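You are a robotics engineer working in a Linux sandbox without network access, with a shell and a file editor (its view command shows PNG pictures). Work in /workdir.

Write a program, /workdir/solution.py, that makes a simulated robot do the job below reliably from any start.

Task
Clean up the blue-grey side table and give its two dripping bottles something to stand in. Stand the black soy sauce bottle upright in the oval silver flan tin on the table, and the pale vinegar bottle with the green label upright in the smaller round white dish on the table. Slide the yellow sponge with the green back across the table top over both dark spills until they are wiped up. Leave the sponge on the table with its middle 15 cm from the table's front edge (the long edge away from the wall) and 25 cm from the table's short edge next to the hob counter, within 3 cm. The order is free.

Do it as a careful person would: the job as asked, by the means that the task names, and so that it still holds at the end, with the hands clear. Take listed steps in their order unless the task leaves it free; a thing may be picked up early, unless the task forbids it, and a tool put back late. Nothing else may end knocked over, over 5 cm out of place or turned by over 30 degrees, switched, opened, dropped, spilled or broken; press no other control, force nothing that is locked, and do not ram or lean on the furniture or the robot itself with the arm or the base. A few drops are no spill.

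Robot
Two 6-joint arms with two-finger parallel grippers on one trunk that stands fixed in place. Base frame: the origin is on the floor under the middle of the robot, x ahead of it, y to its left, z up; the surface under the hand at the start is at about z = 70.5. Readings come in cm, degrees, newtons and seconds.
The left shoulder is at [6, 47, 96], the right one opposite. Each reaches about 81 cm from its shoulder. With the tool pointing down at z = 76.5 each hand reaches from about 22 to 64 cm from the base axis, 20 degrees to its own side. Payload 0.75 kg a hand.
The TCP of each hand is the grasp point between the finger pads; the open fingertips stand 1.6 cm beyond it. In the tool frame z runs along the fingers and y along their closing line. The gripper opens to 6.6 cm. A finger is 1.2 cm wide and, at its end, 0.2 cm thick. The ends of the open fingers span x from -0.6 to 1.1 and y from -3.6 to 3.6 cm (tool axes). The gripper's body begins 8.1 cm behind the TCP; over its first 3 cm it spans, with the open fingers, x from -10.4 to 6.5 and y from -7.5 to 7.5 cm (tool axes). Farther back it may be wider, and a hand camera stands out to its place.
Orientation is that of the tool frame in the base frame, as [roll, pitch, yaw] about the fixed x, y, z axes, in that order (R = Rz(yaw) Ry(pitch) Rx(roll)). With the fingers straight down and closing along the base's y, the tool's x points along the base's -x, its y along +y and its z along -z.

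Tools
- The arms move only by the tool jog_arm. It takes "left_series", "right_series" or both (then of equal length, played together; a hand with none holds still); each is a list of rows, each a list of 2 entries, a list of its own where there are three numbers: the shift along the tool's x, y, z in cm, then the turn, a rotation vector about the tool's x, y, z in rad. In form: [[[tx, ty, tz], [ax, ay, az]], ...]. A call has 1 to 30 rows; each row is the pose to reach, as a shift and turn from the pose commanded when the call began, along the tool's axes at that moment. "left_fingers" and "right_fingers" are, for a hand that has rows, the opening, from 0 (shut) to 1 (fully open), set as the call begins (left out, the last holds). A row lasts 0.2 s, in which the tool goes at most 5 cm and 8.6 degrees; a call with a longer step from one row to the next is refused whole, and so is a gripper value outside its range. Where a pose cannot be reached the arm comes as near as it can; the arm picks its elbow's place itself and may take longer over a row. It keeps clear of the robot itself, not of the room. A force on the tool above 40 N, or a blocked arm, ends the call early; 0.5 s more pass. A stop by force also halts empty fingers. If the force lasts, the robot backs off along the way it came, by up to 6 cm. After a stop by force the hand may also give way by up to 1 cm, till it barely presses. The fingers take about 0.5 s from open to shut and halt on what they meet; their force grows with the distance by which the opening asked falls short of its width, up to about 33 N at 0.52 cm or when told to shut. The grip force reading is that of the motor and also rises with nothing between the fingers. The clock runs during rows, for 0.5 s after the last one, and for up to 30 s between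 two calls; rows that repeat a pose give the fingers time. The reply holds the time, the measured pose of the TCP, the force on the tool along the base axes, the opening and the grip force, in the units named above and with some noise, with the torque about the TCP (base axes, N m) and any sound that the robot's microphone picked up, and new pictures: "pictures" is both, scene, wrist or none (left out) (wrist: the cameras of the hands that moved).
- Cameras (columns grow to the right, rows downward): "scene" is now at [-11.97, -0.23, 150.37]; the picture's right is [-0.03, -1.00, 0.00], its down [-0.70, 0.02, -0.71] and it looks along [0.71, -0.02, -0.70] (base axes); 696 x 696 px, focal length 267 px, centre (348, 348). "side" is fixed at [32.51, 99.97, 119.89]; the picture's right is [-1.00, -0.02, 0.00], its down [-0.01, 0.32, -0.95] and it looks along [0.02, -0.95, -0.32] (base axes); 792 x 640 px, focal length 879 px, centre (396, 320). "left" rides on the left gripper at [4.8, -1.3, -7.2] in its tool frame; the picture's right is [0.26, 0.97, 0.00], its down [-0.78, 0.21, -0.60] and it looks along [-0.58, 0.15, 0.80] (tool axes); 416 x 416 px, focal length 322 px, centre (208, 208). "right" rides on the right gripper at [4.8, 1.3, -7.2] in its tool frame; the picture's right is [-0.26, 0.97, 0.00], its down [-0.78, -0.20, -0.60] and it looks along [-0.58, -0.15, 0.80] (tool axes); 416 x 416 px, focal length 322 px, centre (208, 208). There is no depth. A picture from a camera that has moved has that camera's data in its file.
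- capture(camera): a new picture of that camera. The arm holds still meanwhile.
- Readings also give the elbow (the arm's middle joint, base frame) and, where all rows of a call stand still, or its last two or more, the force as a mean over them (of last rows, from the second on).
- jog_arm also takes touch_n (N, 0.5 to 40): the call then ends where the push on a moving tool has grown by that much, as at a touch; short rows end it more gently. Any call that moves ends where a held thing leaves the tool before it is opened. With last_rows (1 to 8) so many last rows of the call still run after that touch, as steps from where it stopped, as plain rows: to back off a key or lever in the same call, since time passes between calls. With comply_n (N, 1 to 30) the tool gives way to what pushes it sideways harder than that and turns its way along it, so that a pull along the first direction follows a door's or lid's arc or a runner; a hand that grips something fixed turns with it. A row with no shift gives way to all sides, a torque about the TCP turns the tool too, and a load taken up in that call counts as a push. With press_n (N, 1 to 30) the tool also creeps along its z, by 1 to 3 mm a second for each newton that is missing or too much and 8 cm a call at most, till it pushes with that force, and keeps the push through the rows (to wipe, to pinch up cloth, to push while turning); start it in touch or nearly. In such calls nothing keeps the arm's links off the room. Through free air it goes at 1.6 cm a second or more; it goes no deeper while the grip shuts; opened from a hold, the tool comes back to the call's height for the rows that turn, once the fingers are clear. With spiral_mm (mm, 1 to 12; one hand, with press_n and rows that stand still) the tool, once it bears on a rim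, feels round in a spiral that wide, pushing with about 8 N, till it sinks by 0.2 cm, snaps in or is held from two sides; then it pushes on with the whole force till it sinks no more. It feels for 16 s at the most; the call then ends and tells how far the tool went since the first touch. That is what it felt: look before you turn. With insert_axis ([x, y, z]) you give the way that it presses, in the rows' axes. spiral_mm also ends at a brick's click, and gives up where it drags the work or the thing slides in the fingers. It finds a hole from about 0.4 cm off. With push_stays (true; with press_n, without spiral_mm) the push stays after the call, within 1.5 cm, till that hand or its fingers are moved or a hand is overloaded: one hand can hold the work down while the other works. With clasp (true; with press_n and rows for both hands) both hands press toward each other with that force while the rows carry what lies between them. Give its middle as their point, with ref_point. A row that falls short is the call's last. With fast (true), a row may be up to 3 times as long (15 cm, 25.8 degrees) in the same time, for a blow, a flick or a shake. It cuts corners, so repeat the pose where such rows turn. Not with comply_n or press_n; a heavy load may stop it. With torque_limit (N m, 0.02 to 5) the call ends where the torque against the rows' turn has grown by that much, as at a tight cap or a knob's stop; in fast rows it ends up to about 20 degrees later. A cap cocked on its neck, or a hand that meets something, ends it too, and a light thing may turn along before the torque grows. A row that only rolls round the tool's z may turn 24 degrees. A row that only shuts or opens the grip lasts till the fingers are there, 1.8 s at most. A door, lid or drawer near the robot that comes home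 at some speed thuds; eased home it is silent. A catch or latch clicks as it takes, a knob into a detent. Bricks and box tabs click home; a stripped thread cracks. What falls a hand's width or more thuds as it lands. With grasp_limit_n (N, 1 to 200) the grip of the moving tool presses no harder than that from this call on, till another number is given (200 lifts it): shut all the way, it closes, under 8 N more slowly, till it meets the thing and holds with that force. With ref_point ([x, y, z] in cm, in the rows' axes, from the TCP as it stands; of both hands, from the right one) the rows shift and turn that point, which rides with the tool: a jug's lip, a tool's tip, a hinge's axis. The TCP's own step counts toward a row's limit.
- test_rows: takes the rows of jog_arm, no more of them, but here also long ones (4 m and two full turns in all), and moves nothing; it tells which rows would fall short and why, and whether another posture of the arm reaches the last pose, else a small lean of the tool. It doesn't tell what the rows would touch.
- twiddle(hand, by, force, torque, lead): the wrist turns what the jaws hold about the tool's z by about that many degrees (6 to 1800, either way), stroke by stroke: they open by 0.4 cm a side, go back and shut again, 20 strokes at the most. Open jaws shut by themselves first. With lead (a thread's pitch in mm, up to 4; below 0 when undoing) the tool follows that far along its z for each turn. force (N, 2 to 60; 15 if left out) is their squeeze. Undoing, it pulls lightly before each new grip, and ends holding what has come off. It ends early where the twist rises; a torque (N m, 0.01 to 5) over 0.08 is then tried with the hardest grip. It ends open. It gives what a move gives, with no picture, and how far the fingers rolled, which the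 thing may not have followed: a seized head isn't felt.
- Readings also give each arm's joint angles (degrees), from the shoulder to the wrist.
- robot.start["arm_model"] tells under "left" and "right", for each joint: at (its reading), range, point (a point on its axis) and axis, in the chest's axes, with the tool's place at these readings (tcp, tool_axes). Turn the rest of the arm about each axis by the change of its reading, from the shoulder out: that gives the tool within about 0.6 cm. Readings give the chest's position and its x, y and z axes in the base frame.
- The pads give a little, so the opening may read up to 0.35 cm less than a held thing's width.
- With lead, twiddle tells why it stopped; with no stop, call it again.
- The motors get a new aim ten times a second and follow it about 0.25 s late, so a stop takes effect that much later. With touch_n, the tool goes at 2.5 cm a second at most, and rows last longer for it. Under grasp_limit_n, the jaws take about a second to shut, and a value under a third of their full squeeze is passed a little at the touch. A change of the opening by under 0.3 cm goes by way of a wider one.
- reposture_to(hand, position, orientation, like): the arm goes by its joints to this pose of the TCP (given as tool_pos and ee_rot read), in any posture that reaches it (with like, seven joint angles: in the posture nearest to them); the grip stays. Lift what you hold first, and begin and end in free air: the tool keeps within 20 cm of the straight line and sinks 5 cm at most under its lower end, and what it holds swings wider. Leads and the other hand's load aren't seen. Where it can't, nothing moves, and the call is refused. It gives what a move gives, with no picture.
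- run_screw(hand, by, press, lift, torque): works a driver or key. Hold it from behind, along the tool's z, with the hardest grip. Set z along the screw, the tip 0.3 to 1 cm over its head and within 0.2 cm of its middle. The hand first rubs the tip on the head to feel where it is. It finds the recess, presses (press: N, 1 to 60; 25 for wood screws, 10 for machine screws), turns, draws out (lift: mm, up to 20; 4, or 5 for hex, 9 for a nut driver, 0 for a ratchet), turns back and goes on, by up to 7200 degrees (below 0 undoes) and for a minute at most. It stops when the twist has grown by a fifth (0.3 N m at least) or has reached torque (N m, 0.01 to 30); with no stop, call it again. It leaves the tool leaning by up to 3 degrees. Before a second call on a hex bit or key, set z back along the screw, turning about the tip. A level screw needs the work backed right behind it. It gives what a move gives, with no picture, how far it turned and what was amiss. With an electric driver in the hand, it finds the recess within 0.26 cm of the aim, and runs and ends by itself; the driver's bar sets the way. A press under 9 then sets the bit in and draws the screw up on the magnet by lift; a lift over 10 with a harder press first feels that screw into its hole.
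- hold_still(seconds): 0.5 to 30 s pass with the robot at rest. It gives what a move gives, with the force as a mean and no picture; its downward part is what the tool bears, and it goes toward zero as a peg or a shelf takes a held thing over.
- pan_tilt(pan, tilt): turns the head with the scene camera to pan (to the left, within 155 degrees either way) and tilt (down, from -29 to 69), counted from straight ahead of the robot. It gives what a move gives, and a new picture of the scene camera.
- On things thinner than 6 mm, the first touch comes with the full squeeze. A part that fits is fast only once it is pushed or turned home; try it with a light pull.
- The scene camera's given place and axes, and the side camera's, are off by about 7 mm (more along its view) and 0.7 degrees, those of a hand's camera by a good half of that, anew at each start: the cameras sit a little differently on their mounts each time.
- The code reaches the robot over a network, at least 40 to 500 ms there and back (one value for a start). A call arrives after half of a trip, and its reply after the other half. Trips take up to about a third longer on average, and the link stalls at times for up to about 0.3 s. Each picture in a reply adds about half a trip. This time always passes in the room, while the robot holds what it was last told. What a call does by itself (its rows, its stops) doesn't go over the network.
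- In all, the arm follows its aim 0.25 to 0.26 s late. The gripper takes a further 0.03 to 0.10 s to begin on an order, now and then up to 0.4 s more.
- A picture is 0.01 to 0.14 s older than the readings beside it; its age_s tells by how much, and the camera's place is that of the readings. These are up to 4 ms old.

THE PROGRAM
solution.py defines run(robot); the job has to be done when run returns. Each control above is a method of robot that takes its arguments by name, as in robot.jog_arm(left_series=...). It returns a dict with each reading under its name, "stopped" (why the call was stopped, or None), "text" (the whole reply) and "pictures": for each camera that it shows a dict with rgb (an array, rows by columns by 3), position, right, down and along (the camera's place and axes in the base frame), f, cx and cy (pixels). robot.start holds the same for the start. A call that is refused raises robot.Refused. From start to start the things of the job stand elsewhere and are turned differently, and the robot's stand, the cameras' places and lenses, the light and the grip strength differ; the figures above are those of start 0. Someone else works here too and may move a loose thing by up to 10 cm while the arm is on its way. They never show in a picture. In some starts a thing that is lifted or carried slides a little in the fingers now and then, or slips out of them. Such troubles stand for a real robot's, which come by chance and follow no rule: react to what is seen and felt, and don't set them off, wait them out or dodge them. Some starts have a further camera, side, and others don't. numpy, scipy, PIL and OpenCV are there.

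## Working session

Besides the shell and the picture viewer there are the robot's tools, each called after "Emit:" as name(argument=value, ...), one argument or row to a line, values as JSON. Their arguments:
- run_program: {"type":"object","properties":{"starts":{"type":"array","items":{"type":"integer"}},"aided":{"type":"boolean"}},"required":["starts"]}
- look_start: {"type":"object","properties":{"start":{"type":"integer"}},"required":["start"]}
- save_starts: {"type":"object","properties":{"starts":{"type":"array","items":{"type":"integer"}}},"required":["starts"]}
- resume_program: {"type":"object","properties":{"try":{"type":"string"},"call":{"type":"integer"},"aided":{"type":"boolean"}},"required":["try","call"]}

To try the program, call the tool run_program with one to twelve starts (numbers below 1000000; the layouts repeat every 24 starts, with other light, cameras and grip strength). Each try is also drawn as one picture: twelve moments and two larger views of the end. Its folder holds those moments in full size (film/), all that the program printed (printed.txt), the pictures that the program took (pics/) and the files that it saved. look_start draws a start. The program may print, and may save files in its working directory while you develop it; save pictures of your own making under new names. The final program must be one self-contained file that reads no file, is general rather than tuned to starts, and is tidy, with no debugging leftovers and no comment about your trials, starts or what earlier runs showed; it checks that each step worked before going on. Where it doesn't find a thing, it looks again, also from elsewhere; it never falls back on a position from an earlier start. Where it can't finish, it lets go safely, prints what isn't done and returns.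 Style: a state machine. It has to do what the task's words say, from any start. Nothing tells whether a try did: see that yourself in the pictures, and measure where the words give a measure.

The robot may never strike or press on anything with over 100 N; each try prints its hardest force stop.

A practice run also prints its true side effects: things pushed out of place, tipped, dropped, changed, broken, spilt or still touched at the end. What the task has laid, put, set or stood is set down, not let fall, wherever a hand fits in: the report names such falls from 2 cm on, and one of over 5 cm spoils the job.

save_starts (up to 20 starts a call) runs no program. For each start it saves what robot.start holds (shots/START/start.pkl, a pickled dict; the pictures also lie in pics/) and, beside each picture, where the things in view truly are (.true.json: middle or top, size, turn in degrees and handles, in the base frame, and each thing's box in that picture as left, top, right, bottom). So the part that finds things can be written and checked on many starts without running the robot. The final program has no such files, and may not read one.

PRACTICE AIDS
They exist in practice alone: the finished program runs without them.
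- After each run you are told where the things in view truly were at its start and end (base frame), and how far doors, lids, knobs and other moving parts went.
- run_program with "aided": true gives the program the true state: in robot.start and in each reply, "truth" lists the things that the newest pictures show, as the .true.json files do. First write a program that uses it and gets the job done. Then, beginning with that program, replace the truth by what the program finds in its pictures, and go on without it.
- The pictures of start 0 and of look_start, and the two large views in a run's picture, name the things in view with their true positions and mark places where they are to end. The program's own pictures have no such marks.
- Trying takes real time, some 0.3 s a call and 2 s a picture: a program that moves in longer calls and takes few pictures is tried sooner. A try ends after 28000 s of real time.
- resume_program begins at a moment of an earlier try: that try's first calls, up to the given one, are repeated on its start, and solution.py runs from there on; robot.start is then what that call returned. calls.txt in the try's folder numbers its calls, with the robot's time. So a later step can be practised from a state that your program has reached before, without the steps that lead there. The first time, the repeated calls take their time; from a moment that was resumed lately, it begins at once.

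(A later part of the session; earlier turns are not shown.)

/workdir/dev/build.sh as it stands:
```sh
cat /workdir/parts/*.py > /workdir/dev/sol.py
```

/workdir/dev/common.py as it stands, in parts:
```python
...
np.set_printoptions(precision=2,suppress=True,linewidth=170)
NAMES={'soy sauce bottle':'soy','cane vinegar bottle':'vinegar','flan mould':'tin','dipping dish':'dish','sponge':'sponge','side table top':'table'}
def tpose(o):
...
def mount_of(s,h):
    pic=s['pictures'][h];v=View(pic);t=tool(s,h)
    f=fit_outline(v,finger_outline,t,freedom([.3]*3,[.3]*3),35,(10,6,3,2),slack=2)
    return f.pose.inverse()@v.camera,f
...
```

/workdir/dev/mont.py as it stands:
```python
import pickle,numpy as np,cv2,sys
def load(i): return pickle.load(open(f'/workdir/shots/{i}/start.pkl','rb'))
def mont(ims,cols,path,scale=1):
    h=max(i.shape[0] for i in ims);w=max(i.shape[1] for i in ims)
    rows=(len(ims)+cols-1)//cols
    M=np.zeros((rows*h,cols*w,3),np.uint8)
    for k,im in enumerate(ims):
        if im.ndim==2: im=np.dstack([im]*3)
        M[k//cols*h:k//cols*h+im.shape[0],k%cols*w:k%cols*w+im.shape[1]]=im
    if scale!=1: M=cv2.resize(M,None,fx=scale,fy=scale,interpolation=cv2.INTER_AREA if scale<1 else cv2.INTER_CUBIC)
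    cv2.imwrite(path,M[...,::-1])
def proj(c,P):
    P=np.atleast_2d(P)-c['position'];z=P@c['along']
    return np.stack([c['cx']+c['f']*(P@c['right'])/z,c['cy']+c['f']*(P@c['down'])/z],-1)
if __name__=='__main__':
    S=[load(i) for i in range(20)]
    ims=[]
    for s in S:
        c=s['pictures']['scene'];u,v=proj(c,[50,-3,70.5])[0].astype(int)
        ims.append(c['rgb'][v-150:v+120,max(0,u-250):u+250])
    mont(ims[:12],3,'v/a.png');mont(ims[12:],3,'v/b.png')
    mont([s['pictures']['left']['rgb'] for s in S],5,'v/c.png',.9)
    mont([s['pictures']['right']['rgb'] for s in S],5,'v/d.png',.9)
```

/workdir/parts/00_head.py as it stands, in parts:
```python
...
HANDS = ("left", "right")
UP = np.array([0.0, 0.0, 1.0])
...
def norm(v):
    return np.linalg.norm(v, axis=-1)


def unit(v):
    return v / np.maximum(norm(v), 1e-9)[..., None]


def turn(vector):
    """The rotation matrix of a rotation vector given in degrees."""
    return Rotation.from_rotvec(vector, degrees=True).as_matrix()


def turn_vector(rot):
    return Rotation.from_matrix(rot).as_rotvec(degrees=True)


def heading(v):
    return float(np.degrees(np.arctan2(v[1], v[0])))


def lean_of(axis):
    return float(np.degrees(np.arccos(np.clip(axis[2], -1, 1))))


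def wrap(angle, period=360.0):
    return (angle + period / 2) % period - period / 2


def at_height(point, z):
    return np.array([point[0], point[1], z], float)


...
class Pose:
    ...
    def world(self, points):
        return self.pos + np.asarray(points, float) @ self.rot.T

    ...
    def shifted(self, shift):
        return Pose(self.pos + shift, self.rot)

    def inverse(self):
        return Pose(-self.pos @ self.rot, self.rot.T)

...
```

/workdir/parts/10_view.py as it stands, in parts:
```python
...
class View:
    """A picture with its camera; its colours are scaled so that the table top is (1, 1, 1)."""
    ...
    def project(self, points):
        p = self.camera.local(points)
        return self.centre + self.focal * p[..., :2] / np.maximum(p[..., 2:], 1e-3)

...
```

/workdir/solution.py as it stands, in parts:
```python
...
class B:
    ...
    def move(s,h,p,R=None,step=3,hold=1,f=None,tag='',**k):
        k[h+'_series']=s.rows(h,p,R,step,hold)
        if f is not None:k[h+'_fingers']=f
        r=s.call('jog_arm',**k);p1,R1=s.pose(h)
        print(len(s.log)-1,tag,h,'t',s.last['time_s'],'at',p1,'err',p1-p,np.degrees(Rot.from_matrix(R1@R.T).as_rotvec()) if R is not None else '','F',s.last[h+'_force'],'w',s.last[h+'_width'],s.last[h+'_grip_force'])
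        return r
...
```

```bash
cd /workdir; cat > parts/40_arm.py <<'E'
# ---------------------------------------------------------------- the arms

UPPER_ARM, FOREARM, HAND_LENGTH, WRIST_REACH = 30.59, 30.0, 20.0, 58.5
FULL_OPENING = 6.6
# Per joint from the shoulder out: N m per degree, and degrees lost to friction and to gravity.
STIFFNESS = np.array([0.75, 4.6, 4.0, 0.17, 0.65, 0.17])
FRICTION = np.array([0.3, 0.9, 0.4, 0.6, 0.35, 0.6])
DROOP = np.array([0.0, -0.1, 0.6, 0.0, 0.0, 0.0])


class Setback(Exception):
    """A step did not work out; the program recovers and looks again."""


def hand_rotation(azimuth, pitch=90.0):
    """The fingers point `pitch` below the horizontal and close across `azimuth`."""
    return turn(azimuth * UP) @ turn([0, 90 + pitch, 0])


def hand_balls(opening):
    """The hand as balls in the tool frame, the six of the fingers first: rows of x, y, z and radius."""
    finger = ((0.5, 0.1, 1.0, 0.6), (0.4, 1.0, -1.5, 1.3), (0.3, 1.5, -4.8, 2.5))
    balls = [(x, side * (opening / 2 + y), z, radius) for x, y, z, radius in finger for side in (-1, 1)]
    balls += [(0, y, -9.5, 2.8) for y in np.linspace(-5.2, 5.2, 5)]
    balls += [(5.4, y, -8.2, 1.9) for y in (-1.3, 1.3)]
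    return np.array(balls + [(-8.0, 0, -12.7, 3.3), (-2, 0, -13, 4), (0, 0, -17, 3.8), (0, 0, -HAND_LENGTH, 4)])


class Arm:
    """One arm. It takes and gives true poses and leads its soft joints so that they get there."""

    def __init__(self, robot, name):
        self.robot, self.name = robot, name
        chest = Pose(np.array(robot.start["chest position"]), np.array(robot.start["chest axes"]).T)
        self.shoulder = chest.world(robot.start["arm_model"][name]["point"][1])
        self.friction, self.droop = FRICTION.copy(), DROOP.copy()
        self.load = 0.0
        self.error = Pose(np.zeros(3))
        self.read(robot.start)
        self.forget_command()

    def read(self, reply):
        rot = Rotation.from_euler("xyz", reply[f"{self.name}_ee_rot"], degrees=True).as_matrix()
        self.reading = Pose(np.array(reply[f"{self.name}_tool_pos"], float), rot)
        self.width = reply[f"{self.name}_width"]

    def forget_command(self):
        self.command = self.pose_at(self.joints(self.reading) - self.sag(self.reading))

    def bearing(self, point):
        return heading(point - self.shoulder)

    def with_error(self, pose, sign):
        plane = turn(self.bearing(pose.pos) * UP)
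        return Pose(pose.pos + sign * plane @ self.error.pos, turn(sign * plane @ turn_vector(self.error.rot)) @ pose.rot)

    @property
    def pose(self):
        return self.with_error(self.reading, 1)

    @pose.setter
    def pose(self, seen):
        plane = turn(self.bearing(self.reading.pos) * UP)
        self.error = Pose((seen.pos - self.reading.pos) @ plane, plane.T @ seen.rot @ self.reading.rot.T @ plane)

    def wrist(self, pose):
        return pose.world(-HAND_LENGTH * UP)

    def elbow(self, pose):
        waist, lift = self.joints(pose)[:2]
        return self.shoulder + turn(waist * UP) @ turn([0, lift, 0]) @ (UPPER_ARM * UP)

    def joints(self, pose):
        span = self.wrist(pose) - self.shoulder
        length = np.clip(norm(span), 1, UPPER_ARM + FOREARM - 0.01)
        lift = lean_of(unit(span)) - corner_angle(UPPER_ARM, length, FOREARM)
        fold = 180 - corner_angle(UPPER_ARM, FOREARM, length)
        rot = turn([0, -lift - fold, 0]) @ turn(-heading(span) * UP) @ pose.rot
        roll = wrap(heading(rot[:, 2]), 180)
        rot = turn(-roll * UP) @ rot
        bend = heading(rot[[2, 0], 2])
        return np.array([heading(span), lift, fold, roll, bend, heading(turn([0, -bend, 0]) @ rot[:, 0])])

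    def pose_at(self, joints):
        waist, lift, fold, roll, bend, twist = joints
        upper = turn(waist * UP) @ turn([0, lift, 0])
        lower = upper @ turn([0, fold, 0])
        hand = lower @ turn(roll * UP) @ turn([0, bend, 0]) @ turn(twist * UP)
        return Pose(self.shoulder + (UPPER_ARM * upper + FOREARM * lower + HAND_LENGTH * hand) @ UP, hand)

    def reaches(self, pose, spare=0.0):
        if not 15 < norm(self.wrist(pose) - self.shoulder) < WRIST_REACH - spare:
            return False
        _, lift, _, _, bend, twist = self.joints(pose)
        return lift < 78 and abs(bend) < 118 and abs(twist) < 160

    def balls(self, pose, opening=FULL_OPENING):
        """The hand and forearm as balls in the base frame."""
        hand = hand_balls(opening)
        forearm = np.linspace(self.wrist(pose), self.elbow(pose), 8)[1:]
        return np.vstack([np.column_stack([pose.world(hand[:, :3]), hand[:, 3]]), np.insert(forearm, 3, 3.8, 1)])

    def sag(self, pose):
        outward = unit(at_height(self.wrist(pose) - self.shoulder, 0))
        levers = np.zeros(6)
        levers[[1, 2, 4]] = (pose.pos - [self.shoulder, self.elbow(pose), self.wrist(pose)]) @ outward / 100
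        return self.droop + self.load * levers / STIFFNESS

    def between(self, start, end, pace):
        """Poses along a straight line, eased at both ends, about `pace` apart."""
        first, last = (turn(-self.bearing(pose.pos) * UP) @ pose.rot for pose in (start, end))
        spin = self.spin(end) - self.spin(start)
        tilt = turn_vector(last @ turn(-spin * UP) @ first.T)
        count = int(max(norm(end.pos - start.pos) / pace, np.hypot(spin, norm(tilt)) / 4.5)) + 2
        poses = []
        for share in (1 - np.cos(np.linspace(0, np.pi, count + 1)[1:])) / 2:
            pos = start.pos + share * (end.pos - start.pos)
            poses.append(Pose(pos, turn(self.bearing(pos) * UP) @ turn(share * tilt) @ first @ turn(share * spin * UP)))
        return poses

    def spin(self, pose):
        """How far the hand is turned about its fingers from the posture with a straight wrist."""
        return wrap(self.bearing(pose.pos) + 90 - heading(pose.rot[:, 1]))

    def move(self, *poses, pace=2.8, free=True):
        """Go through the poses on straight lines; `free` says that nothing is touched on arrival."""
        stops = [self.reading] + [self.with_error(pose, -1) for pose in poses]
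        joints, sliding, commands = self.joints(self.reading), np.zeros(6), []
        for pose in (pose for leg in zip(stops, stops[1:]) for pose in self.between(*leg, pace)):
            before, joints = joints, self.joints(pose)
            sliding = np.clip(sliding + wrap(joints - before, 180) / (0.15 * FRICTION), -1, 1)
            commands.append(self.pose_at(joints - self.sag(pose) + sliding * self.friction))
        self.send(commands + commands[-1:])
        if free:
            miss = np.clip(wrap(self.joints(self.reading) - joints, 180), -1.5, 1.5) * (np.abs(sliding) > 0.9)
            miss[[3, 5]] *= abs(joints[4]) > 12
            self.droop += 0.6 * miss
            self.friction = np.clip(self.friction - 0.3 * sliding * miss, 0.4 * FRICTION, 1.8 * FRICTION)

    def settle(self, pose, tolerance=0.15, pace=1.0):
        for _ in range(4):
            self.move(pose, pace=pace)
            if norm(self.pose.pos - pose.pos) < tolerance:
                return
        if norm(self.pose.pos - pose.pos) > 1.0:
            raise Setback(f"the {self.name} hand does not get where it is sent")

    def grip(self, opening, **options):
        self.send([self.command] * 4, **{f"{self.name}_fingers": opening}, **options)

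    def send(self, commands, **options):
        steps = []
        for start, end in zip([self.command] + commands, commands):
            shift, swing = end.pos - start.pos, turn_vector(end.rot @ start.rot.T)
            count = int(max(norm(shift) / 4.8, norm(swing) / 8.2)) + 1
            steps += [Pose(start.pos + s * shift, turn(s * swing) @ start.rot) for s in np.linspace(0, 1, count + 1)[1:]]
        while steps:
            rows, origin = [], self.command.inverse()
            while steps and len(rows) < 30 and (not rows or norm(rows[-1][1]) < 2.5):
                self.command = steps.pop(0)
                step = origin @ self.command
                rows.append([step.pos.tolist(), np.radians(turn_vector(step.rot)).tolist()])
            reply = self.robot.jog_arm(**{f"{self.name}_series": rows}, **options)
            self.read(reply)
            if reply["stopped"]:
                self.forget_command()
                raise Setback(f"the {self.name} arm was stopped: {reply['stopped']}")


E
python - <<'E'
import re
p='/workdir/parts/00_head.py';s=open(p).read()
s=s.replace('''    return Rotation.from_rotvec(vector, degrees=True).as_matrix()
''','''    return cv2.Rodrigues(np.radians(np.asarray(vector, float)))[0]
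''')
s=s.replace('''def wrap(''','''def corner_angle(a, b, opposite):
    return float(np.degrees(np.arccos((a * a + b * b - opposite * opposite) / (2 * a * b))))


def wrap(''')
open(p,'w').write(s)
E
cat > dev/spy.py <<'E'

import pickle as _pickle
np.set_printoptions(precision=2,suppress=True,linewidth=170)
class Spy:
    def __init__(s,robot):
        s._r=robot;s.start=robot.start;s.Refused=robot.Refused;s.log=[('start',{},robot.start)];s.T={};s.last=robot.start;s.upd(robot.start)
    def upd(s,r):
        t=r.get('truth') or []
        if t: s.now=t
        for o in t: s.T[o['name']]=o
    def __getattr__(s,name):
        def call(**k):
            r=getattr(s._r,name)(**k);s.log.append((name,k,r));s.upd(r)
            if 'time_s' in r: s.last=r
            return r
        return call
    def save(s): _pickle.dump(s.log,open('log.pkl','wb'))
E
cat > dev/exp2.py <<'E'
def tsponge(R):
    o=R.T['sponge'];c=np.array(o['corners'])[:,:2];e=max([c[1]-c[0],c[2]-c[1]],key=norm)
    return Pose(at_height(o['centre'],70.5),turn(UP*heading(e)))
def run(robot):
    R=Spy(robot)
    try: go(R)
    finally: R.save()
def go(R):
    L,Rt=Arm(R,'left'),Arm(R,'right')
    def mv(a,*p,tag='',**k):
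        try: a.move(*p,**k)
        except Setback as e: print(e)
        print(len(R.log)-1,tag,'t',R.last['time_s'],'at',a.pose.pos,'err',a.pose.pos-p[-1].pos,turn_vector(a.pose.rot@p[-1].rot.T),'F',R.last[a.name+'_force'],'w',a.width,R.last[a.name+'_grip_force'])
    def show(cam):
        R.capture(camera=cam);print(len(R.log)-1,cam,[{k:v for k,v in o.items() if k not in('box','corners')} for o in R.now if 'spon' in o['name'] or 'spill' in o['name'] or 'area' in str(o)],tsponge(R).yaw)
    park=Pose(np.array([30,38,108.]),hand_rotation(-20))
    mv(L,park);mv(Rt,Pose(np.array([30,-38,108.]),hand_rotation(20)))
    r=R.reposture_to(hand='left',position=park.pos.tolist(),orientation=Rotation.from_matrix(park.rot).as_euler('xyz',degrees=True).tolist(),like=R.last['left_joint angles']);print(r['text'][:400]);L.read(r);L.command=park
    show('scene');print(R.now)
    S=tsponge(R)
    if norm((S.pos-L.shoulder)[:2])>55:
        az=L.bearing(S.pos);rot=hand_rotation(az,55);out=turn(az*UP)[:,0]
        top=Pose(S.pos+UP*3.2-rot@[1.05,0,1.6],rot)
        L.grip(.35)
        mv(L,Pose(at_height(top.pos-8*out,100),rot),top.shifted(UP*6-2*out));mv(L,top.shifted(UP*1.0),pace=1);show('left')
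        mv(L,top.shifted(-UP*.5),pace=.4,free=False,tag='press');mv(L,top.shifted(-UP*1.),pace=.4,free=False,tag='press');show('side')
        d=norm((S.pos-L.shoulder)[:2])-51
        mv(L,Pose(top.pos-UP*1.-d*out,rot),pace=1,free=False,tag='drag');show('side')
        mv(L,L.pose.shifted(UP*8));show('left')
        S=tsponge(R)
    if norm((S.pos-L.shoulder)[:2])>57:
        az=L.bearing(S.pos);rot=hand_rotation(az,45);out=turn(az*UP)[:,0]
        top=Pose(S.pos+UP*1.0+out*6-rot@[1.05,0,1.6],rot);L.grip(.8)
        mv(L,top.shifted(UP*4));mv(L,top,pace=.5,free=False);show('side')
        mv(L,top.shifted(-18*out),pace=1,free=False,tag='hook');show('side');mv(L,L.pose.shifted(UP*8));show('scene')
        S=tsponge(R)
    L.grip(1)
    yaw=L.bearing(S.pos)+wrap(S.yaw-L.bearing(S.pos),180);rot=hand_rotation(yaw)
    G=Pose(S.pos+UP*2.5-rot@[.5,0,0],rot)
    mv(L,Pose(at_height(G.pos,max(L.pose.pos[2],84)),rot),G@Pose(np.array([2.5,0,-9.])));show('left')
    mv(L,G@Pose(np.array([1,0,-5.])),pace=1);show('left')
    side=np.sign(rot[:,1]@(L.shoulder-G.pos))
    tip=np.array([.5,side*3.35,1.6]);lean=rot@turn([side*17,0,0])
    def at(gap,z,r): return Pose(S.pos+rot[:,1]*side*(3+gap)+UP*z-r@tip,r)
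    mv(L,at(1,4.5,lean),at(1,1.8,lean),pace=.8);mv(L,at(-.7,1.8,lean),pace=.5,tag='nudge');show('left')
    mv(L,at(-.45,1.8,rot),at(-.4,.9,rot),pace=.5,tag='straddle');show('left')
    L.grip(0,grasp_limit_n=15);print(R.last['text'][:300]);show('left');show('side')
    g=L.pose;mv(L,g.shifted(UP*2.5),pace=.7,tag='lift');show('left')
    c=np.array(R.T['side table top']['top']);rot=hand_rotation(0)
    def P(x,y,d): return Pose(np.array([c[0]+x+.5,c[1]+y,g.pos[2]-d]),rot)
    mv(L,P(-23,31,-2.5),pace=2);mv(L,P(-23,31,-.5),pace=.5)
    mv(L,P(-23,31,.3),pace=.3,free=False);mv(L,P(-23,19,.3),pace=1.2,free=False,tag='lane .3')
    mv(L,P(-23,19,-2),P(-15,38,-2));show('scene')
    mv(L,P(-24,17,-2),P(-24,17,-.5),pace=2);mv(L,P(-24,17,.9),pace=.3,free=False);mv(L,P(-24,13.5,.9),pace=1.2,free=False,tag='lane .9');show('side')
    mv(L,P(-23,31,.9),pace=1.2,free=False,tag='lane .9');show('left');mv(L,P(-23,31,-2),P(-15,38,-2));show('scene')
    mv(L,P(-23,29,-2),P(-23,29,-.5),pace=2)
    for x in(-25,-21,-23):
        mv(L,P(x,29,.6),P(x,21,.6),pace=1.2,free=False,tag='lane .6');mv(L,P(x,29,.6),pace=1.2,free=False,tag='lane .6')
    mv(L,P(-23,29,-2),P(-16,30,-2),P(-16,30,-.5),pace=1);show('left');mv(L,P(-16,30,.2),pace=.3,free=False)
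    L.grip(1);mv(L,L.pose.shifted(UP*4),pace=.6);mv(L,Pose(at_height(L.pose.pos,100),rot),park);show('scene')
    print(L.droop,L.friction)
E
sh dev/build.sh; cat dev/sol.py dev/spy.py dev/exp2.py > solution.py
cd dev; cat > t11.py <<'E'
from common import *
import types
L=pickle.load(open('/workdir/runs/002_start0/log.pkl','rb'))
for h in HANDS:
    a=Arm(types.SimpleNamespace(start=L[0][2]),h)
    print(a.command.pos-a.reading.pos,turn_vector(a.command.rot@hand_rotation(0).T))
    for i in(0,2,5,18,40):
        a.read(L[i][2]);q=a.joints(a.reading);print(q,L[i][2][h+'_joint angles'],a.pose_at(q).pos-a.reading.pos,a.elbow(a.reading)-L[i][2][h+'_elbow'],a.spin(a.reading))
for f in glob.glob('/workdir/shots/12/pics/*scene.true.json'): print(json.load(open(f))['things'])
E
python t11.py
```

```text
[ 0.1  -0.17  0.24] [ 0.17  0.05 -0.  ]
[-59.97  23.56  60.95   0.04  96.16 -59.96] [59.9, 12.3, 0.0, 72.2, 0.0, 96.1, 59.9] [-0.  0.  0.] [-0.    0.01  0.05] -59.94635714030184
[-20.14  -7.84  95.46  -0.8   92.67  -0.28] [20.2, -19.1, 0.0, 106.7, 0.8, 92.7, 0.2] [-0.  0.  0.] [-0.03  0.05 -0.02] -0.866380232270842
[-20.15  -7.91  95.53  -0.8   92.78  -0.29] [20.1, -19.1, 0.0, 106.8, 0.8, 92.8, 0.2] [-0.  0.  0.] [ 0.04 -0.06  0.01] -0.8814443321038539
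[-25.29  29.71  64.59 -10.63  74.8   46.37] [25.3, 18.5, 0.0, 75.8, 10.6, 74.8, -46.4] [ 0. -0. -0.] [-0.02  0.02 -0.03] 40.343800397279495
[-25.4   30.01  64.37 -10.63  74.86  46.38] [25.4, 18.8, 0.0, 75.6, 10.6, 74.9, -46.5] [-0.  0.  0.] [0.03 0.06 0.01] 40.36563513055137
[0.13 0.16 0.23] [-0.11  0.09  0.  ]
[52.03 28.88 58.06  0.01 93.7  52.03] [52.1, 17.7, 0.0, 69.2, 0.0, 93.8, 52.0] [ 0. -0.  0.] [-0.01 -0.02  0.02] 52.03233094031029
[19.71 -7.5  94.66  0.6  93.05 -0.16] [19.7, -18.7, 0.0, 105.9, 0.6, 93.0, -0.3] [-0.  0. -0.] [ 0.05 -0.04  0.05] 0.27232407196638064
[ 41.23 -14.07 122.08  -1.5   21.3    1.35] [41.3, -25.3, 0.0, 133.3, -1.8, 21.3, 1.6] [0. 0. 0.] [ 0.01  0.02 -0.02] 0.09526891167550389
[41.56 47.8  53.93 -0.61 27.17  0.76] [41.6, 36.6, 0.0, 65.2, -0.6, 27.1, 0.8] [ 0.  0. -0.] [-0.08  0.03  0.06] 0.2737611000016784
[41.04 42.15 74.51  0.52 14.23 -1.13] [41.1, 31.0, 0.0, 85.6, 0.1, 14.4, -0.7] [ 0. -0.  0.] [-0.03 -0.03  0.09] -0.4675665570477747
[{'name': 'soy sauce bottle', 'centre': [36.3, -9.1, 81.5], 'size': [6.2, 6.2, 22.0], 'yaw': -158.0, 'tilt': 0, 'foot_top_z': [70.5, 92.5], 'box': [340, 383, 364, 448]}, {'name': 'flan mould', 'centre': [67.7, -16.1, 72.3], 'size': [12.2, 8.0, 3.6], 'yaw': 139.0, 'tilt': 0, 'foot_top_z': [70.5, 74.1], 'box': [344, 340, 370, 368]}, {'name': 'cane vinegar bottle', 'centre': [45.4, -34.1, 81.5], 'size': [6.2, 6.2, 22.0], 'yaw': 139.0, 'tilt': 0, 'foot_top_z': [70.5, 92.5], 'box': [417, 347, 446, 410]}, {'name': 'dipping dish', 'centre': [58.5, -34.8, 71.7], 'size': [8.0, 7.6, 2.4], 'yaw': 125.0, 'tilt': 0, 'foot_top_z': [70.5, 72.9], 'box': [406, 358, 430, 377]}, {'name': 'sponge', 'centre': [63.1, 10.9, 72.1], 'corners': [[64.1, 5.6, 70.8], [67.6, 13.9, 70.8], [62.1, 16.2, 70.8], [58.6, 7.9, 72.2]], 'top_z': 73.7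, 'box': [262, 366, 290, 385]}, {'name': 'side table top', 'top': [63.0, -10.0, 70.5], 'size': [54.0, 100.0], 'yaw': 180.0}]
```

Emit:
run_program(
  starts=[12],
  aided=true,
)

```text
start 12: the program ran to its end; ended at 111 s after 58 calls; force stops 0; side effects: none; picture: runs/003_start12/film.png
truly, at the start (base frame, cm): soy sauce bottle middle [36.3, -9.1, 81.5], turned -158.0 degrees; flan mould middle [67.7, -16.1, 72.3], turned 139.0 degrees; cane vinegar bottle middle [45.4, -34.1, 81.5], turned 139.0 degrees; dipping dish middle [58.5, -34.8, 71.7], turned 125.0 degrees; sponge middle [63.1, 10.9, 72.1]; side table top top [63.0, -10.0, 70.5], turned 180.0 degrees
truly, at the end (base frame, cm): soy sauce bottle middle [36.3, -9.1, 81.5], turned -158.0 degrees; flan mould middle [67.7, -16.1, 72.3], turned 139.0 degrees; cane vinegar bottle middle [45.4, -34.1, 81.5], turned 139.0 degrees; dipping dish middle [58.5, -34.8, 71.7], turned 125.0 degrees; sponge middle [46.4, 21.4, 72.1]; side table top top [63.0, -10.0, 70.5], turned 180.0 degrees
8.39 28.07 75.23] err [-0.11  0.07  0.09] [-0.   0.  -0.1] F [16.7, -6.9, -7.3] w 2.52 12.9
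36 scene [{'name': 'sponge', 'centre': [47.3, 27.6, 73.8], 'top_z': 75.9}] 2.2025981617658092
37  t 66.6 at [39.73  6.93 73.66] err [ 0.23 -0.07  0.02] [-0.1 -0.6 -0.1] F [-7.4, 9.6, 5.1] w 2.52 13.3
38  t 68.6 at [39.82  6.85 72.91] err [ 0.32 -0.15  0.67] [-0.3 -0.5 -0.1] F [-6.4, 8.6, 12.3] w 2.56 14.2
39 lane .9 t 70.1 at [40.05  3.92 72.79] err [0.55 0.42 0.55] [ 0.4 -0.1  0.3] F [-13.0, 22.8, 13.1] w 2.58 14.4
40 side [{'name': 'sponge', 'centre': [38.7, 3.2, 72.1], 'top_z': 73.8}] 5.253802751262257
41 lane .9 t 74.2 at [40.97 20.36 72.97] err [ 0.47 -0.64  0.73] [-0.8 -0.7 -0.3] F [11.7, -13.2, -2.3] w 2.53 13.5
42 left [{'name': 'sponge', 'centre': [39.8, 19.6, 72.2], 'top_z': 73.9}] 2.174744114610057
43  t 76.5 at [48.33 28.4  75.12] err [-0.17  0.4  -0.02] [ 0.4  0.4 -0. ] F [-16.5, 7.0, 3.6] w 2.52 12.4
44 scene [{'name': 'sponge', 'centre': [47.2, 27.9, 73.7], 'top_z': 75.8}] 1.450216290933422
45  t 79.4 at [40.5  18.74 73.71] err [ 0.   -0.26  0.07] [-0.   0.1  0.1] F [-9.6, 7.3, 6.4] w 2.52 13.4
46 lane .6 t 82.3 at [38.77 11.52 72.87] err [0.27 0.52 0.33] [ 0.7 -0.3 -0.5] F [-11.6, 17.7, 10.8] w 2.56 14.7
47 lane .6 t 84.7 at [38.76 18.33 73.18] err [ 0.26 -0.67  0.64] [-0.8  -1.   -0.31] F [11.0, -12.2, -3.5] w 2.53 13.4
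48 lane .6 t 88.0 at [42.84 11.49 72.82] err [0.34 0.49 0.28] [ 0.1 -0.2  0.1] F [-13.1, 18.1, 11.2] w 2.58 14.8
49 lane .6 t 90.4 at [42.86 18.33 73.12] err [ 0.36 -0.67  0.58] [-1.   -0.9  -0.31] F [14.5, -12.9, -2.9] w 2.53 13.4
50 lane .6 t 93.5 at [41.04 11.57 72.83] err [0.54 0.57 0.29] [ 0.5 -0.4 -0.3] F [-12.7, 17.1, 12.5] w 2.58 15.2
51 lane .6 t 95.9 at [40.84 18.41 73.11] err [ 0.34 -0.59  0.57] [-0.9  -1.   -0.51] F [12.4, -12.5, -3.2] w 2.53 13.8
52  t 99.8 at [47.58 20.24 73.48] err [ 0.08  0.24 -0.16] [ 0.2 -0.3 -0.4] F [-14.3, 9.2, 7.3] w 2.53 13.8
53 left [{'name': 'sponge', 'centre': [46.4, 19.7, 72.3], 'top_z': 74.2}] 1.4320961841646664
54  t 101.3 at [47.7  20.02 73.19] err [0.2  0.02 0.25] [-0.1 -0.2  0.2] F [-15.0, 11.3, 8.6] w 2.53 13.8
56  t 106.0 at [47.39 20.1  76.98] err [-0.34  0.   -0.18] [0.3 0.7 0.1] F [11.6, -6.0, -7.1] w 6.54 0.0
57  t 111.0 at [ 29.79  38.04 108.66] err [-0.21  0.04  0.66] [-0.89 -1.27  0.09] F [11.9, -5.0, 6.5] w 6.54 0.0
58 scene [{'name': 'sponge', 'centre': [46.4, 21.4, 72.1], 'top_z': 73.7}] 5.774325902663289
[ 0.25  0.57  0.35 -0.13  0.12  0.2 ] [0.12 0.67 0.4  0.24 0.16 0.24]
```

```bash
cd /workdir; cut -c1-200 runs/003_start12/printed.txt | head -62; cd dev; cat > v1.py <<'E'
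from common import *
L=pickle.load(open(sys.argv[1]+'/log.pkl','rb'));cam=sys.argv[2];ims=[]
for i,(n,a,r) in enumerate(L):
    p=(r.get('pictures') or {}).get(cam)
    if p is None or (len(sys.argv)>5 and str(i) not in sys.argv[5].split(',')): continue
    im=p['rgb'].copy()
    if cam=='scene':
        u,v=View(p).project(np.array([48,0,72.])).astype(int);im=cv2.resize(im[v-90:v+80,u-160:u+160],None,fx=2,fy=2,interpolation=cv2.INTER_CUBIC)
    im=np.uint8(255*(im/255)**.7)
    cv2.putText(im,str(i),(5,22),0,.8,(255,255,0),2);ims.append(im)
mont(ims,int(sys.argv[3]),'/workdir/v/%s.png'%cam,float(sys.argv[4]))
E
python v1.py ../runs/003_start12 left 4 .8;python v1.py ../runs/003_start12 scene 2 1;python v1.py ../runs/003_start12 side 3 .6
```

```text
1  t 3.4 at [ 29.77  38.04 108.34] err [-0.23  0.04  0.34] [-0.68 -0.39 -0.5 ] F [10.7, -5.6, 5.8] w 6.6 0.0
2  t 6.3 at [ 30.   -37.92 108.06] err [0.   0.08 0.06] [ 0.76 -0.04  0.1 ] F [10.7, 6.1, 4.7] w 6.6 0.0
time_s: 7.1
left_tool_pos: [29.94, 38.09, 108.08]
left_ee_rot: [-179.9, 0.3, 160.0]
left_force: [1.3, 0.6, 7.0]
left_torque: [0.06, 0.42, -0.01]
left_width: 6.6
left_grip_force: 0.1
left_joint angles: [20.3, -19.7, 0.0, 106.2, 0.1, 93.2, 0.3]
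left_elbow: [1.79, 48.59, 126.32]
right_tool_pos: [29.98, -37.93, 108.05]
right_ee_rot: [179.3, 0.3, -159.9]
right_force: [10.9, 5.0, 4.2]
right_torque: [0.2
4 scene [{'name': 'sponge', 'centre': [63.1, 10.9, 72.1], 'top_z': 73.7}] 67.13549187810035
[{'name': 'soy sauce bottle', 'centre': [36.3, -9.1, 81.5], 'size': [6.2, 6.2, 22.0], 'yaw': -158.0, 'tilt': 0, 'foot_top_z': [70.5, 92.5]}, {'name': 'flan mould', 'centre': [67.7, -16.1, 72.3], 'size
6  t 13.9 at [60.79 12.07 79.84] err [-0.57  0.07 -1.77] [ 1.3   0.95 -0.49] F [-18.5, 13.1, 4.8] w 2.33 0.1
7  t 15.9 at [63.06 10.8  76.23] err [ 0.01 -0.13 -0.38] [-0.26  0.52 -0.02] F [-23.5, 14.1, 5.2] w 2.33 0.1
8 left [{'name': 'sponge', 'centre': [63.1, 10.9, 72.1], 'top_z': 73.7}] 67.13549187810035
9 press t 17.5 at [63.1  10.89 75.11] err [ 0.05 -0.04 -0.  ] [-0.29  0.3   0.33] F [3.5, -2.1, 6.2] w 2.33 0.0
10 press t 18.9 at [63.15 10.82 74.9 ] err [ 0.1  -0.11  0.29] [-0.21 -0.34  0.02] F [5.4, -3.5, 6.4] w 2.33 0.1
11 side [{'name': 'sponge', 'centre': [63.3, 10.8, 72.1], 'top_z': 73.9}] 66.88579201667316
12 drag t 23.3 at [49.51 19.7  74.64] err [ 0.43 -0.07  0.03] [-0.3  -0.17  0.41] F [13.7, -8.6, -3.9] w 2.33 0.0
13 side [{'name': 'sponge', 'centre': [50.1, 19.2, 72.2], 'top_z': 74.1}] 70.5599651718238
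14  t 25.0 at [49.29 19.91 81.42] err [-0.22  0.21 -1.22] [0.45 1.37 0.67] F [-2.8, 3.0, -10.2] w 2.33 0.0
15 left [{'name': 'sponge', 'centre': [49.8, 19.5, 72.1], 'top_z': 73.7}] 71.16156644201925
17  t 32.8 at [50.45 21.16 82.27] err [ 0.   -0.23  0.27] [-0.35 -0.41  0.54] F [5.9, -4.2, 5.5] w 6.6 0.1
18 left [{'name': 'sponge', 'centre': [49.8, 19.5, 72.1], 'top_z': 73.7}] 71.16156644201925
19  t 34.8 at [50.02 20.1  78.21] err [0.06 0.13 0.21] [ 0.06 -0.44  0.74] F [-10.1, 5.5, 4.2] w 6.6 0.1
20 left [{'name': 'sponge', 'centre': [49.8, 19.5, 72.1], 'top_z': 73.7}] 71.16156644201925
21  t 37.6 at [48.41 19.37 74.63] err [-0.03 -0.06 -0.18] [ 0.45  0.38 -0.16] F [-12.6, 8.2, 6.7] w 6.6 0.0
22 nudge t 39.5 at [49.98 19.08 74.64] err [-0.07  0.19 -0.17] [0.03 0.41 0.24] F [-7.2, 4.2, 4.4] w 6.6 0.1
23 left [{'name': 'sponge', 'centre': [50.8, 19.4, 72.1], 'top_z': 73.7}] 72.37770277133171
24 straddle t 42.0 at [50.45 18.8  73.08] err [0.1  0.02 0.08] [-0.41 -0.28 -0.36] F [-14.1, 8.5, 5.7] w 6.6 0.0
25 left [{'name': 'sponge', 'centre': [50.9, 19.4, 72.1], 'top_z': 73.7}] 71.76750891929616
time_s: 45.2
left_tool_pos: [50.58, 18.71, 73.14]
left_ee_rot: [179.4, 0.3, 70.8]
left_force: [-8.8, 6.0, 6.8]
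left_mean force: [-12.52, 8.02, 6.14]
left_torque: [0.18, 0.33, 0.0]
left_width: 2.98
left_grip_force: 10.6
left_joint angles: [32.3, 52.6, 0.0, 70.6, 0.2, 56.2, -77.0]
left_elbow: [29.21, 
27 left [{'name': 'sponge', 'centre': [50.9, 19.3, 72.2], 'top_z': 73.8}] 71.9958383940866
28 side [{'name': 'sponge', 'centre': [50.9, 19.3, 72.2], 'top_z': 73.8}] 71.9958383940866
29 lift t 47.1 at [50.47 18.88 75.33] err [-0.11  0.17 -0.31] [ 0.19 -0.07 -0.1 ] F [15.7, -9.0, -8.8] w 2.52 13.0
30 left [{'name': 'sponge', 'centre': [50.8, 19.5, 74.0], 'top_z': 75.9}] 71.79151552941917
31  t 53.4 at [40.8  20.74 75.73] err [ 0.3  -0.26  0.09] [ 0.1 -0.1 -0.1] F [14.3, -9.8, -7.5] w 2.52 13.0
32  t 55.3 at [40.58 21.08 73.71] err [0.08 0.08 0.07] [-0.1 -0.1 -0.3] F [4.6, -3.6, 5.2] w 2.52 13.3
33  t 56.9 at [40.77 20.93 73.16] err [ 0.27 -0.07  0.32] [-0.3 -0.4  0.1] F [-8.0, 7.3, 10.2] w 2.55 14.1
34 lane .3 t 59.8 at [40.76  9.37 73.08] err [0.26 0.37 0.24] [ 0.3 -0.1 -0.2] F [-13.3, 17.8, 8.0] w 2.55 13.8
35  t 62.8 at [48.39 28.07 75.23] err [-0.11  0.07  0.09] [-0.   0.  -0.1] F [16.7, -6.9, -7.3] w 2.52 12.9
36 scene [{'name': 'sponge', 'centre': [47.3, 27.6, 73.8], 'top_z': 75.9}] 2.2025981617658092
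37  t 66.6 at [39.73  6.93 73.66] err [ 0.23 -0.07  0.02] [-0.1 -0.6 -0.1] F [-7.4, 9.6, 5.1] w 2.52 13.3
38  t 68.6 at [39.82  6.85 72.91] err [ 0.32 -0.15  0.67] [-0.3 -0.5 -0.1] F [-6.4, 8.6, 12.3] w 2.56 14.2
39 lane .9 t 70.1 at [40.05  3.92 72.79] err [0.55 0.42 0.55] [ 0.4 -0.1  0.3] F [-13.0, 22.8, 13.1] w 2.58 14.4
40 side [{'name': 'sponge', 'centre': [38.7, 3.2, 72.1], 'top_z': 73.8}] 5.253802751262257
41 lane .9 t 74.2 at [40.97 20.36 72.97] err [ 0.47 -0.64  0.73] [-0.8 -0.7 -0.3] F [11.7, -13.2, -2.3] w 2.53 13.5
42 left [{'name': 'sponge', 'centre': [39.8, 19.6, 72.2], 'top_z': 73.9}] 2.174744114610057
```

View /workdir/v/left.png

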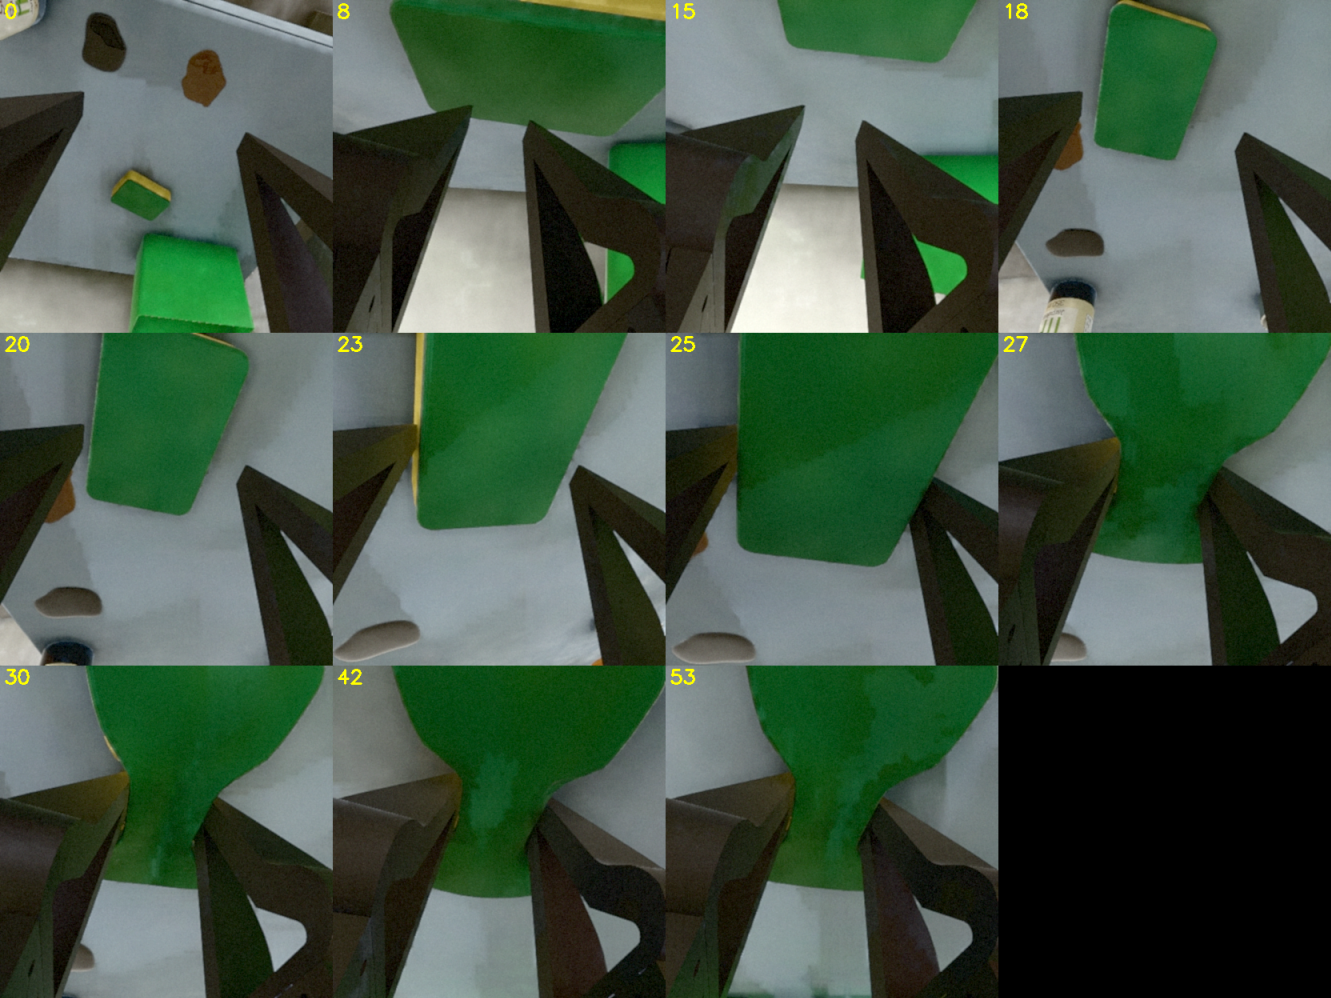

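View /workdir/v/scene.png

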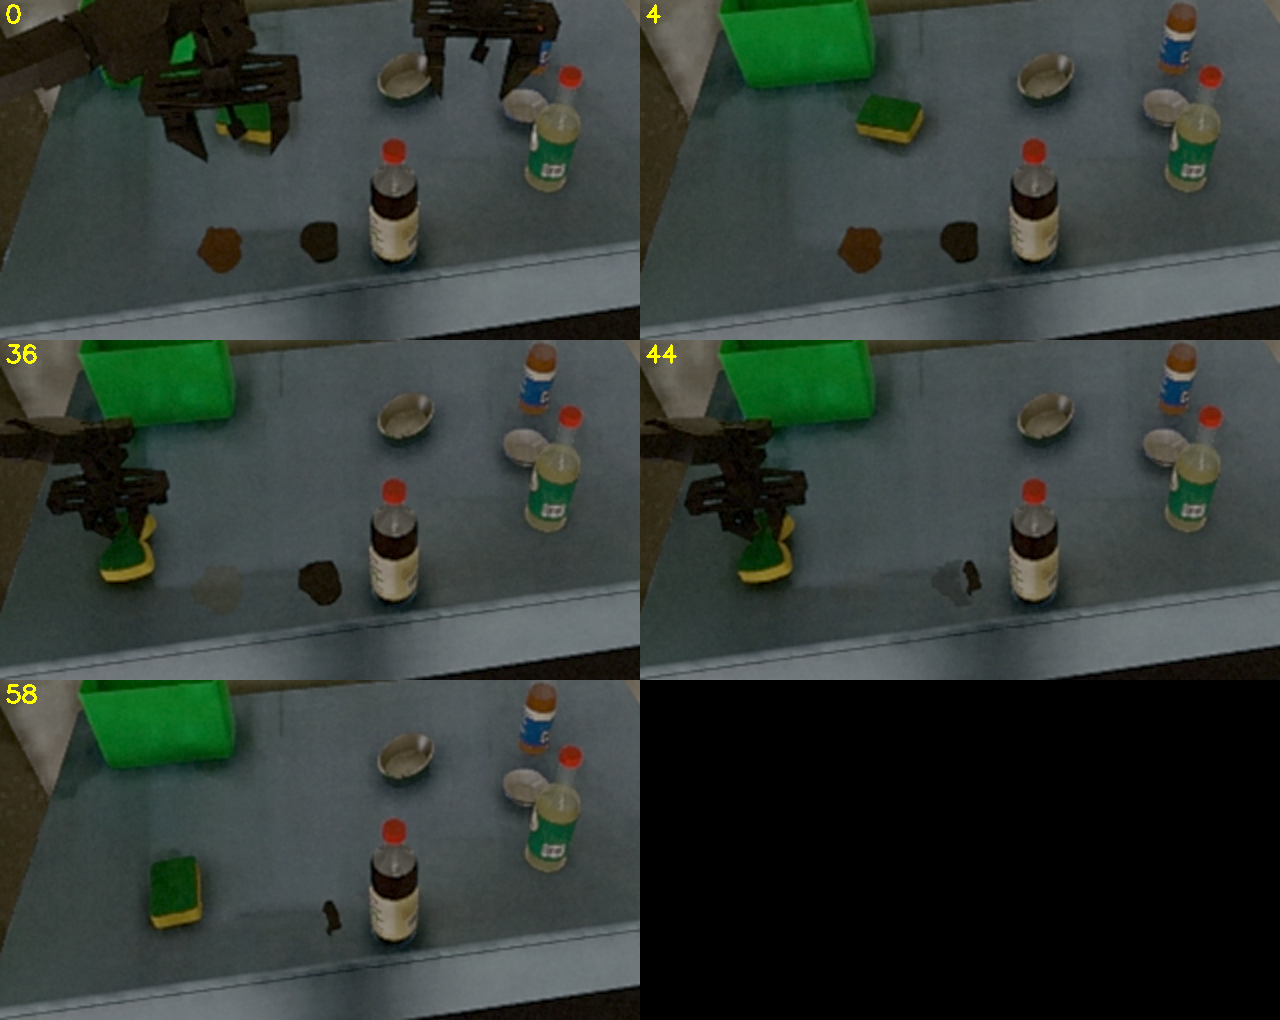

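View /workdir/v/side.png

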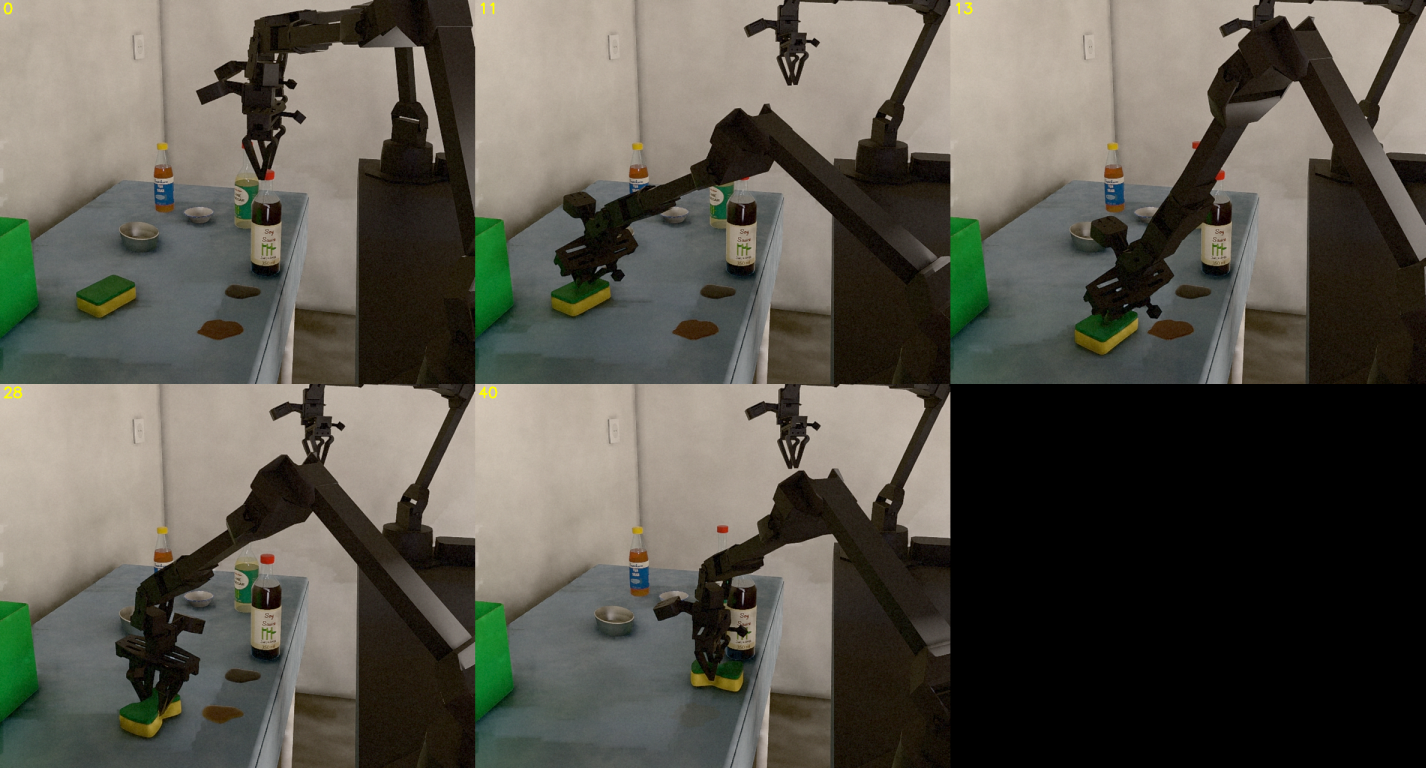

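```bash
cd /workdir; tail -12 runs/003_start12/calls.txt | cut -c1-150; ls runs/003_start12/film; cd dev; python - <<'E'
from common import *
L=pickle.load(open('../runs/003_start12/log.pkl','rb'))
for i in (5,16,26,54,55,56): print(i,L[i][2]['text'][:260].replace('\n',' | '))
for i in (27,30,40,42,53,58): print([o for o in L[i][2]['truth'] if o['name']=='sponge'])
E
cat > exp3.py <<'E'
def run(robot):
    R=Spy(robot)
    try: go(R)
    finally: R.save()
def go(R):
    def show(cam):
        R.capture(camera=cam);print(len(R.log)-1,cam,R.last['left_tool_pos'],R.last['left_width'],R.last['left_grip_force'],R.T['sponge'])
    still=[[[0,0,0],[0,0,0]]]
    show('side')
    for f in(.55,.7,.85,1):
        R.jog_arm(left_series=still*3,left_fingers=f);show('left')
    for i in range(3):
        R.jog_arm(left_series=[[[0,0,-.5*k],[0,0,0]] for k in(1,2,3)]);show('left');show('side')
E
cat sol.py spy.py exp3.py > ../solution.py
```

```text
47 84.7 s jog_arm
48 88.0 s jog_arm
49 90.4 s jog_arm
50 93.5 s jog_arm
51 95.9 s jog_arm
52 99.8 s jog_arm
53 99.9 s capture
54 101.3 s jog_arm
55 103.7 s jog_arm
56 106.0 s jog_arm
57 111.0 s jog_arm
58 111.0 s capture
00_0s.png
01_7s.png
02_23s.png
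03_33s.png
04_45s.png
05_60s.png
06_69s.png
07_77s.png
08_88s.png
09_94s.png
10_106s.png
11_111s.png
5 time_s: 8.8 | left_tool_pos: [29.98, 38.01, 107.93] | left_ee_rot: [-179.9, 0.0, 159.9] | left_force: [-0.8, 0.6, 0.8] | left_mean force: [0.01, 1.11, 3.44] | left_torque: [-0.09, -0.16, -0.02] | left_width: 2.33 | left_grip_force: 0.0 | left_joint angles: [20.5, -19.4, 0.0, 
16 time_s: 27.4 | left_tool_pos: [49.22, 19.98, 81.41] | left_ee_rot: [-179.5, 33.5, 149.2] | left_force: [1.9, -0.5, 0.8] | left_mean force: [-0.18, 0.28, -0.15] | left_torque: [0.2, 0.3, 0.03] | left_width: 6.6 | left_grip_force: 0.1 | left_joint angles: [32.1, 27.8, 0.0, 108.
26 time_s: 45.2 | left_tool_pos: [50.58, 18.71, 73.14] | left_ee_rot: [179.4, 0.3, 70.8] | left_force: [-8.8, 6.0, 6.8] | left_mean force: [-12.52, 8.02, 6.14] | left_torque: [0.18, 0.33, 0.0] | left_width: 2.98 | left_grip_force: 10.6 | left_joint angles: [32.3, 52.6, 0.0, 70.6
54 time_s: 101.3 | left_tool_pos: [47.7, 20.02, 73.19] | left_ee_rot: [-179.9, 0.2, -179.8] | left_force: [-15.0, 11.3, 8.6] | left_torque: [-0.05, -0.23, -0.12] | left_width: 2.53 | left_grip_force: 13.8 | left_joint angles: [32.9, 47.6, 0.0, 81.0, 0.0, 51.3, 33.1] | left_elbow
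55 time_s: 103.7 | left_tool_pos: [47.73, 20.1, 73.16] | left_ee_rot: [179.9, 0.3, -179.9] | left_force: [3.0, -1.9, 0.4] | left_mean force: [3.85, -2.43, 0.3] | left_torque: [0.16, 0.34, 0.03] | left_width: 6.55 | left_grip_force: 0.0 | left_joint angles: [32.9, 47.6, 0.0, 81.0
56 time_s: 106.0 | left_tool_pos: [47.39, 20.1, 76.98] | left_ee_rot: [179.6, -0.4, -179.8] | left_force: [11.6, -6.0, -7.1] | left_torque: [0.24, 0.29, -0.02] | left_width: 6.54 | left_grip_force: 0.0 | left_joint angles: [33.1, 43.0, 0.0, 81.4, -0.1, 56.2, 33.2] | left_elbow: 
[{'name': 'sponge', 'centre': [50.9, 19.3, 72.2], 'corners': [[52.6, 14.5, 71.0], [55.2, 22.5, 70.9], [49.2, 24.3, 70.9], [46.7, 16.4, 71.0]], 'top_z': 73.8}]
[{'name': 'sponge', 'centre': [50.8, 19.5, 74.0], 'corners': [[52.7, 14.9, 72.9], [55.2, 22.5, 72.7], [49.0, 24.3, 72.8], [46.6, 16.9, 72.9]], 'top_z': 75.9}]
[{'name': 'sponge', 'centre': [38.7, 3.2, 72.1], 'corners': [[34.6, 0.0, 73.4], [43.3, 0.8, 71.5], [42.5, 6.4, 71.1], [34.4, 6.3, 70.9]], 'top_z': 73.8}]
[{'name': 'sponge', 'centre': [39.8, 19.6, 72.2], 'corners': [[35.8, 16.2, 71.1], [43.7, 16.5, 71.2], [44.1, 22.2, 71.4], [35.3, 22.6, 73.3]], 'top_z': 73.9}]
[{'name': 'sponge', 'centre': [46.4, 19.7, 72.3], 'corners': [[42.4, 16.4, 71.1], [50.4, 16.6, 71.3], [50.2, 22.9, 71.2], [42.0, 22.7, 73.4]], 'top_z': 74.2}]
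[{'name': 'sponge', 'centre': [46.4, 21.4, 72.1], 'corners': [[42.2, 17.9, 73.4], [51.1, 18.8, 73.4], [50.5, 24.8, 73.4], [41.6, 23.9, 73.4]], 'top_z': 73.7}]
```

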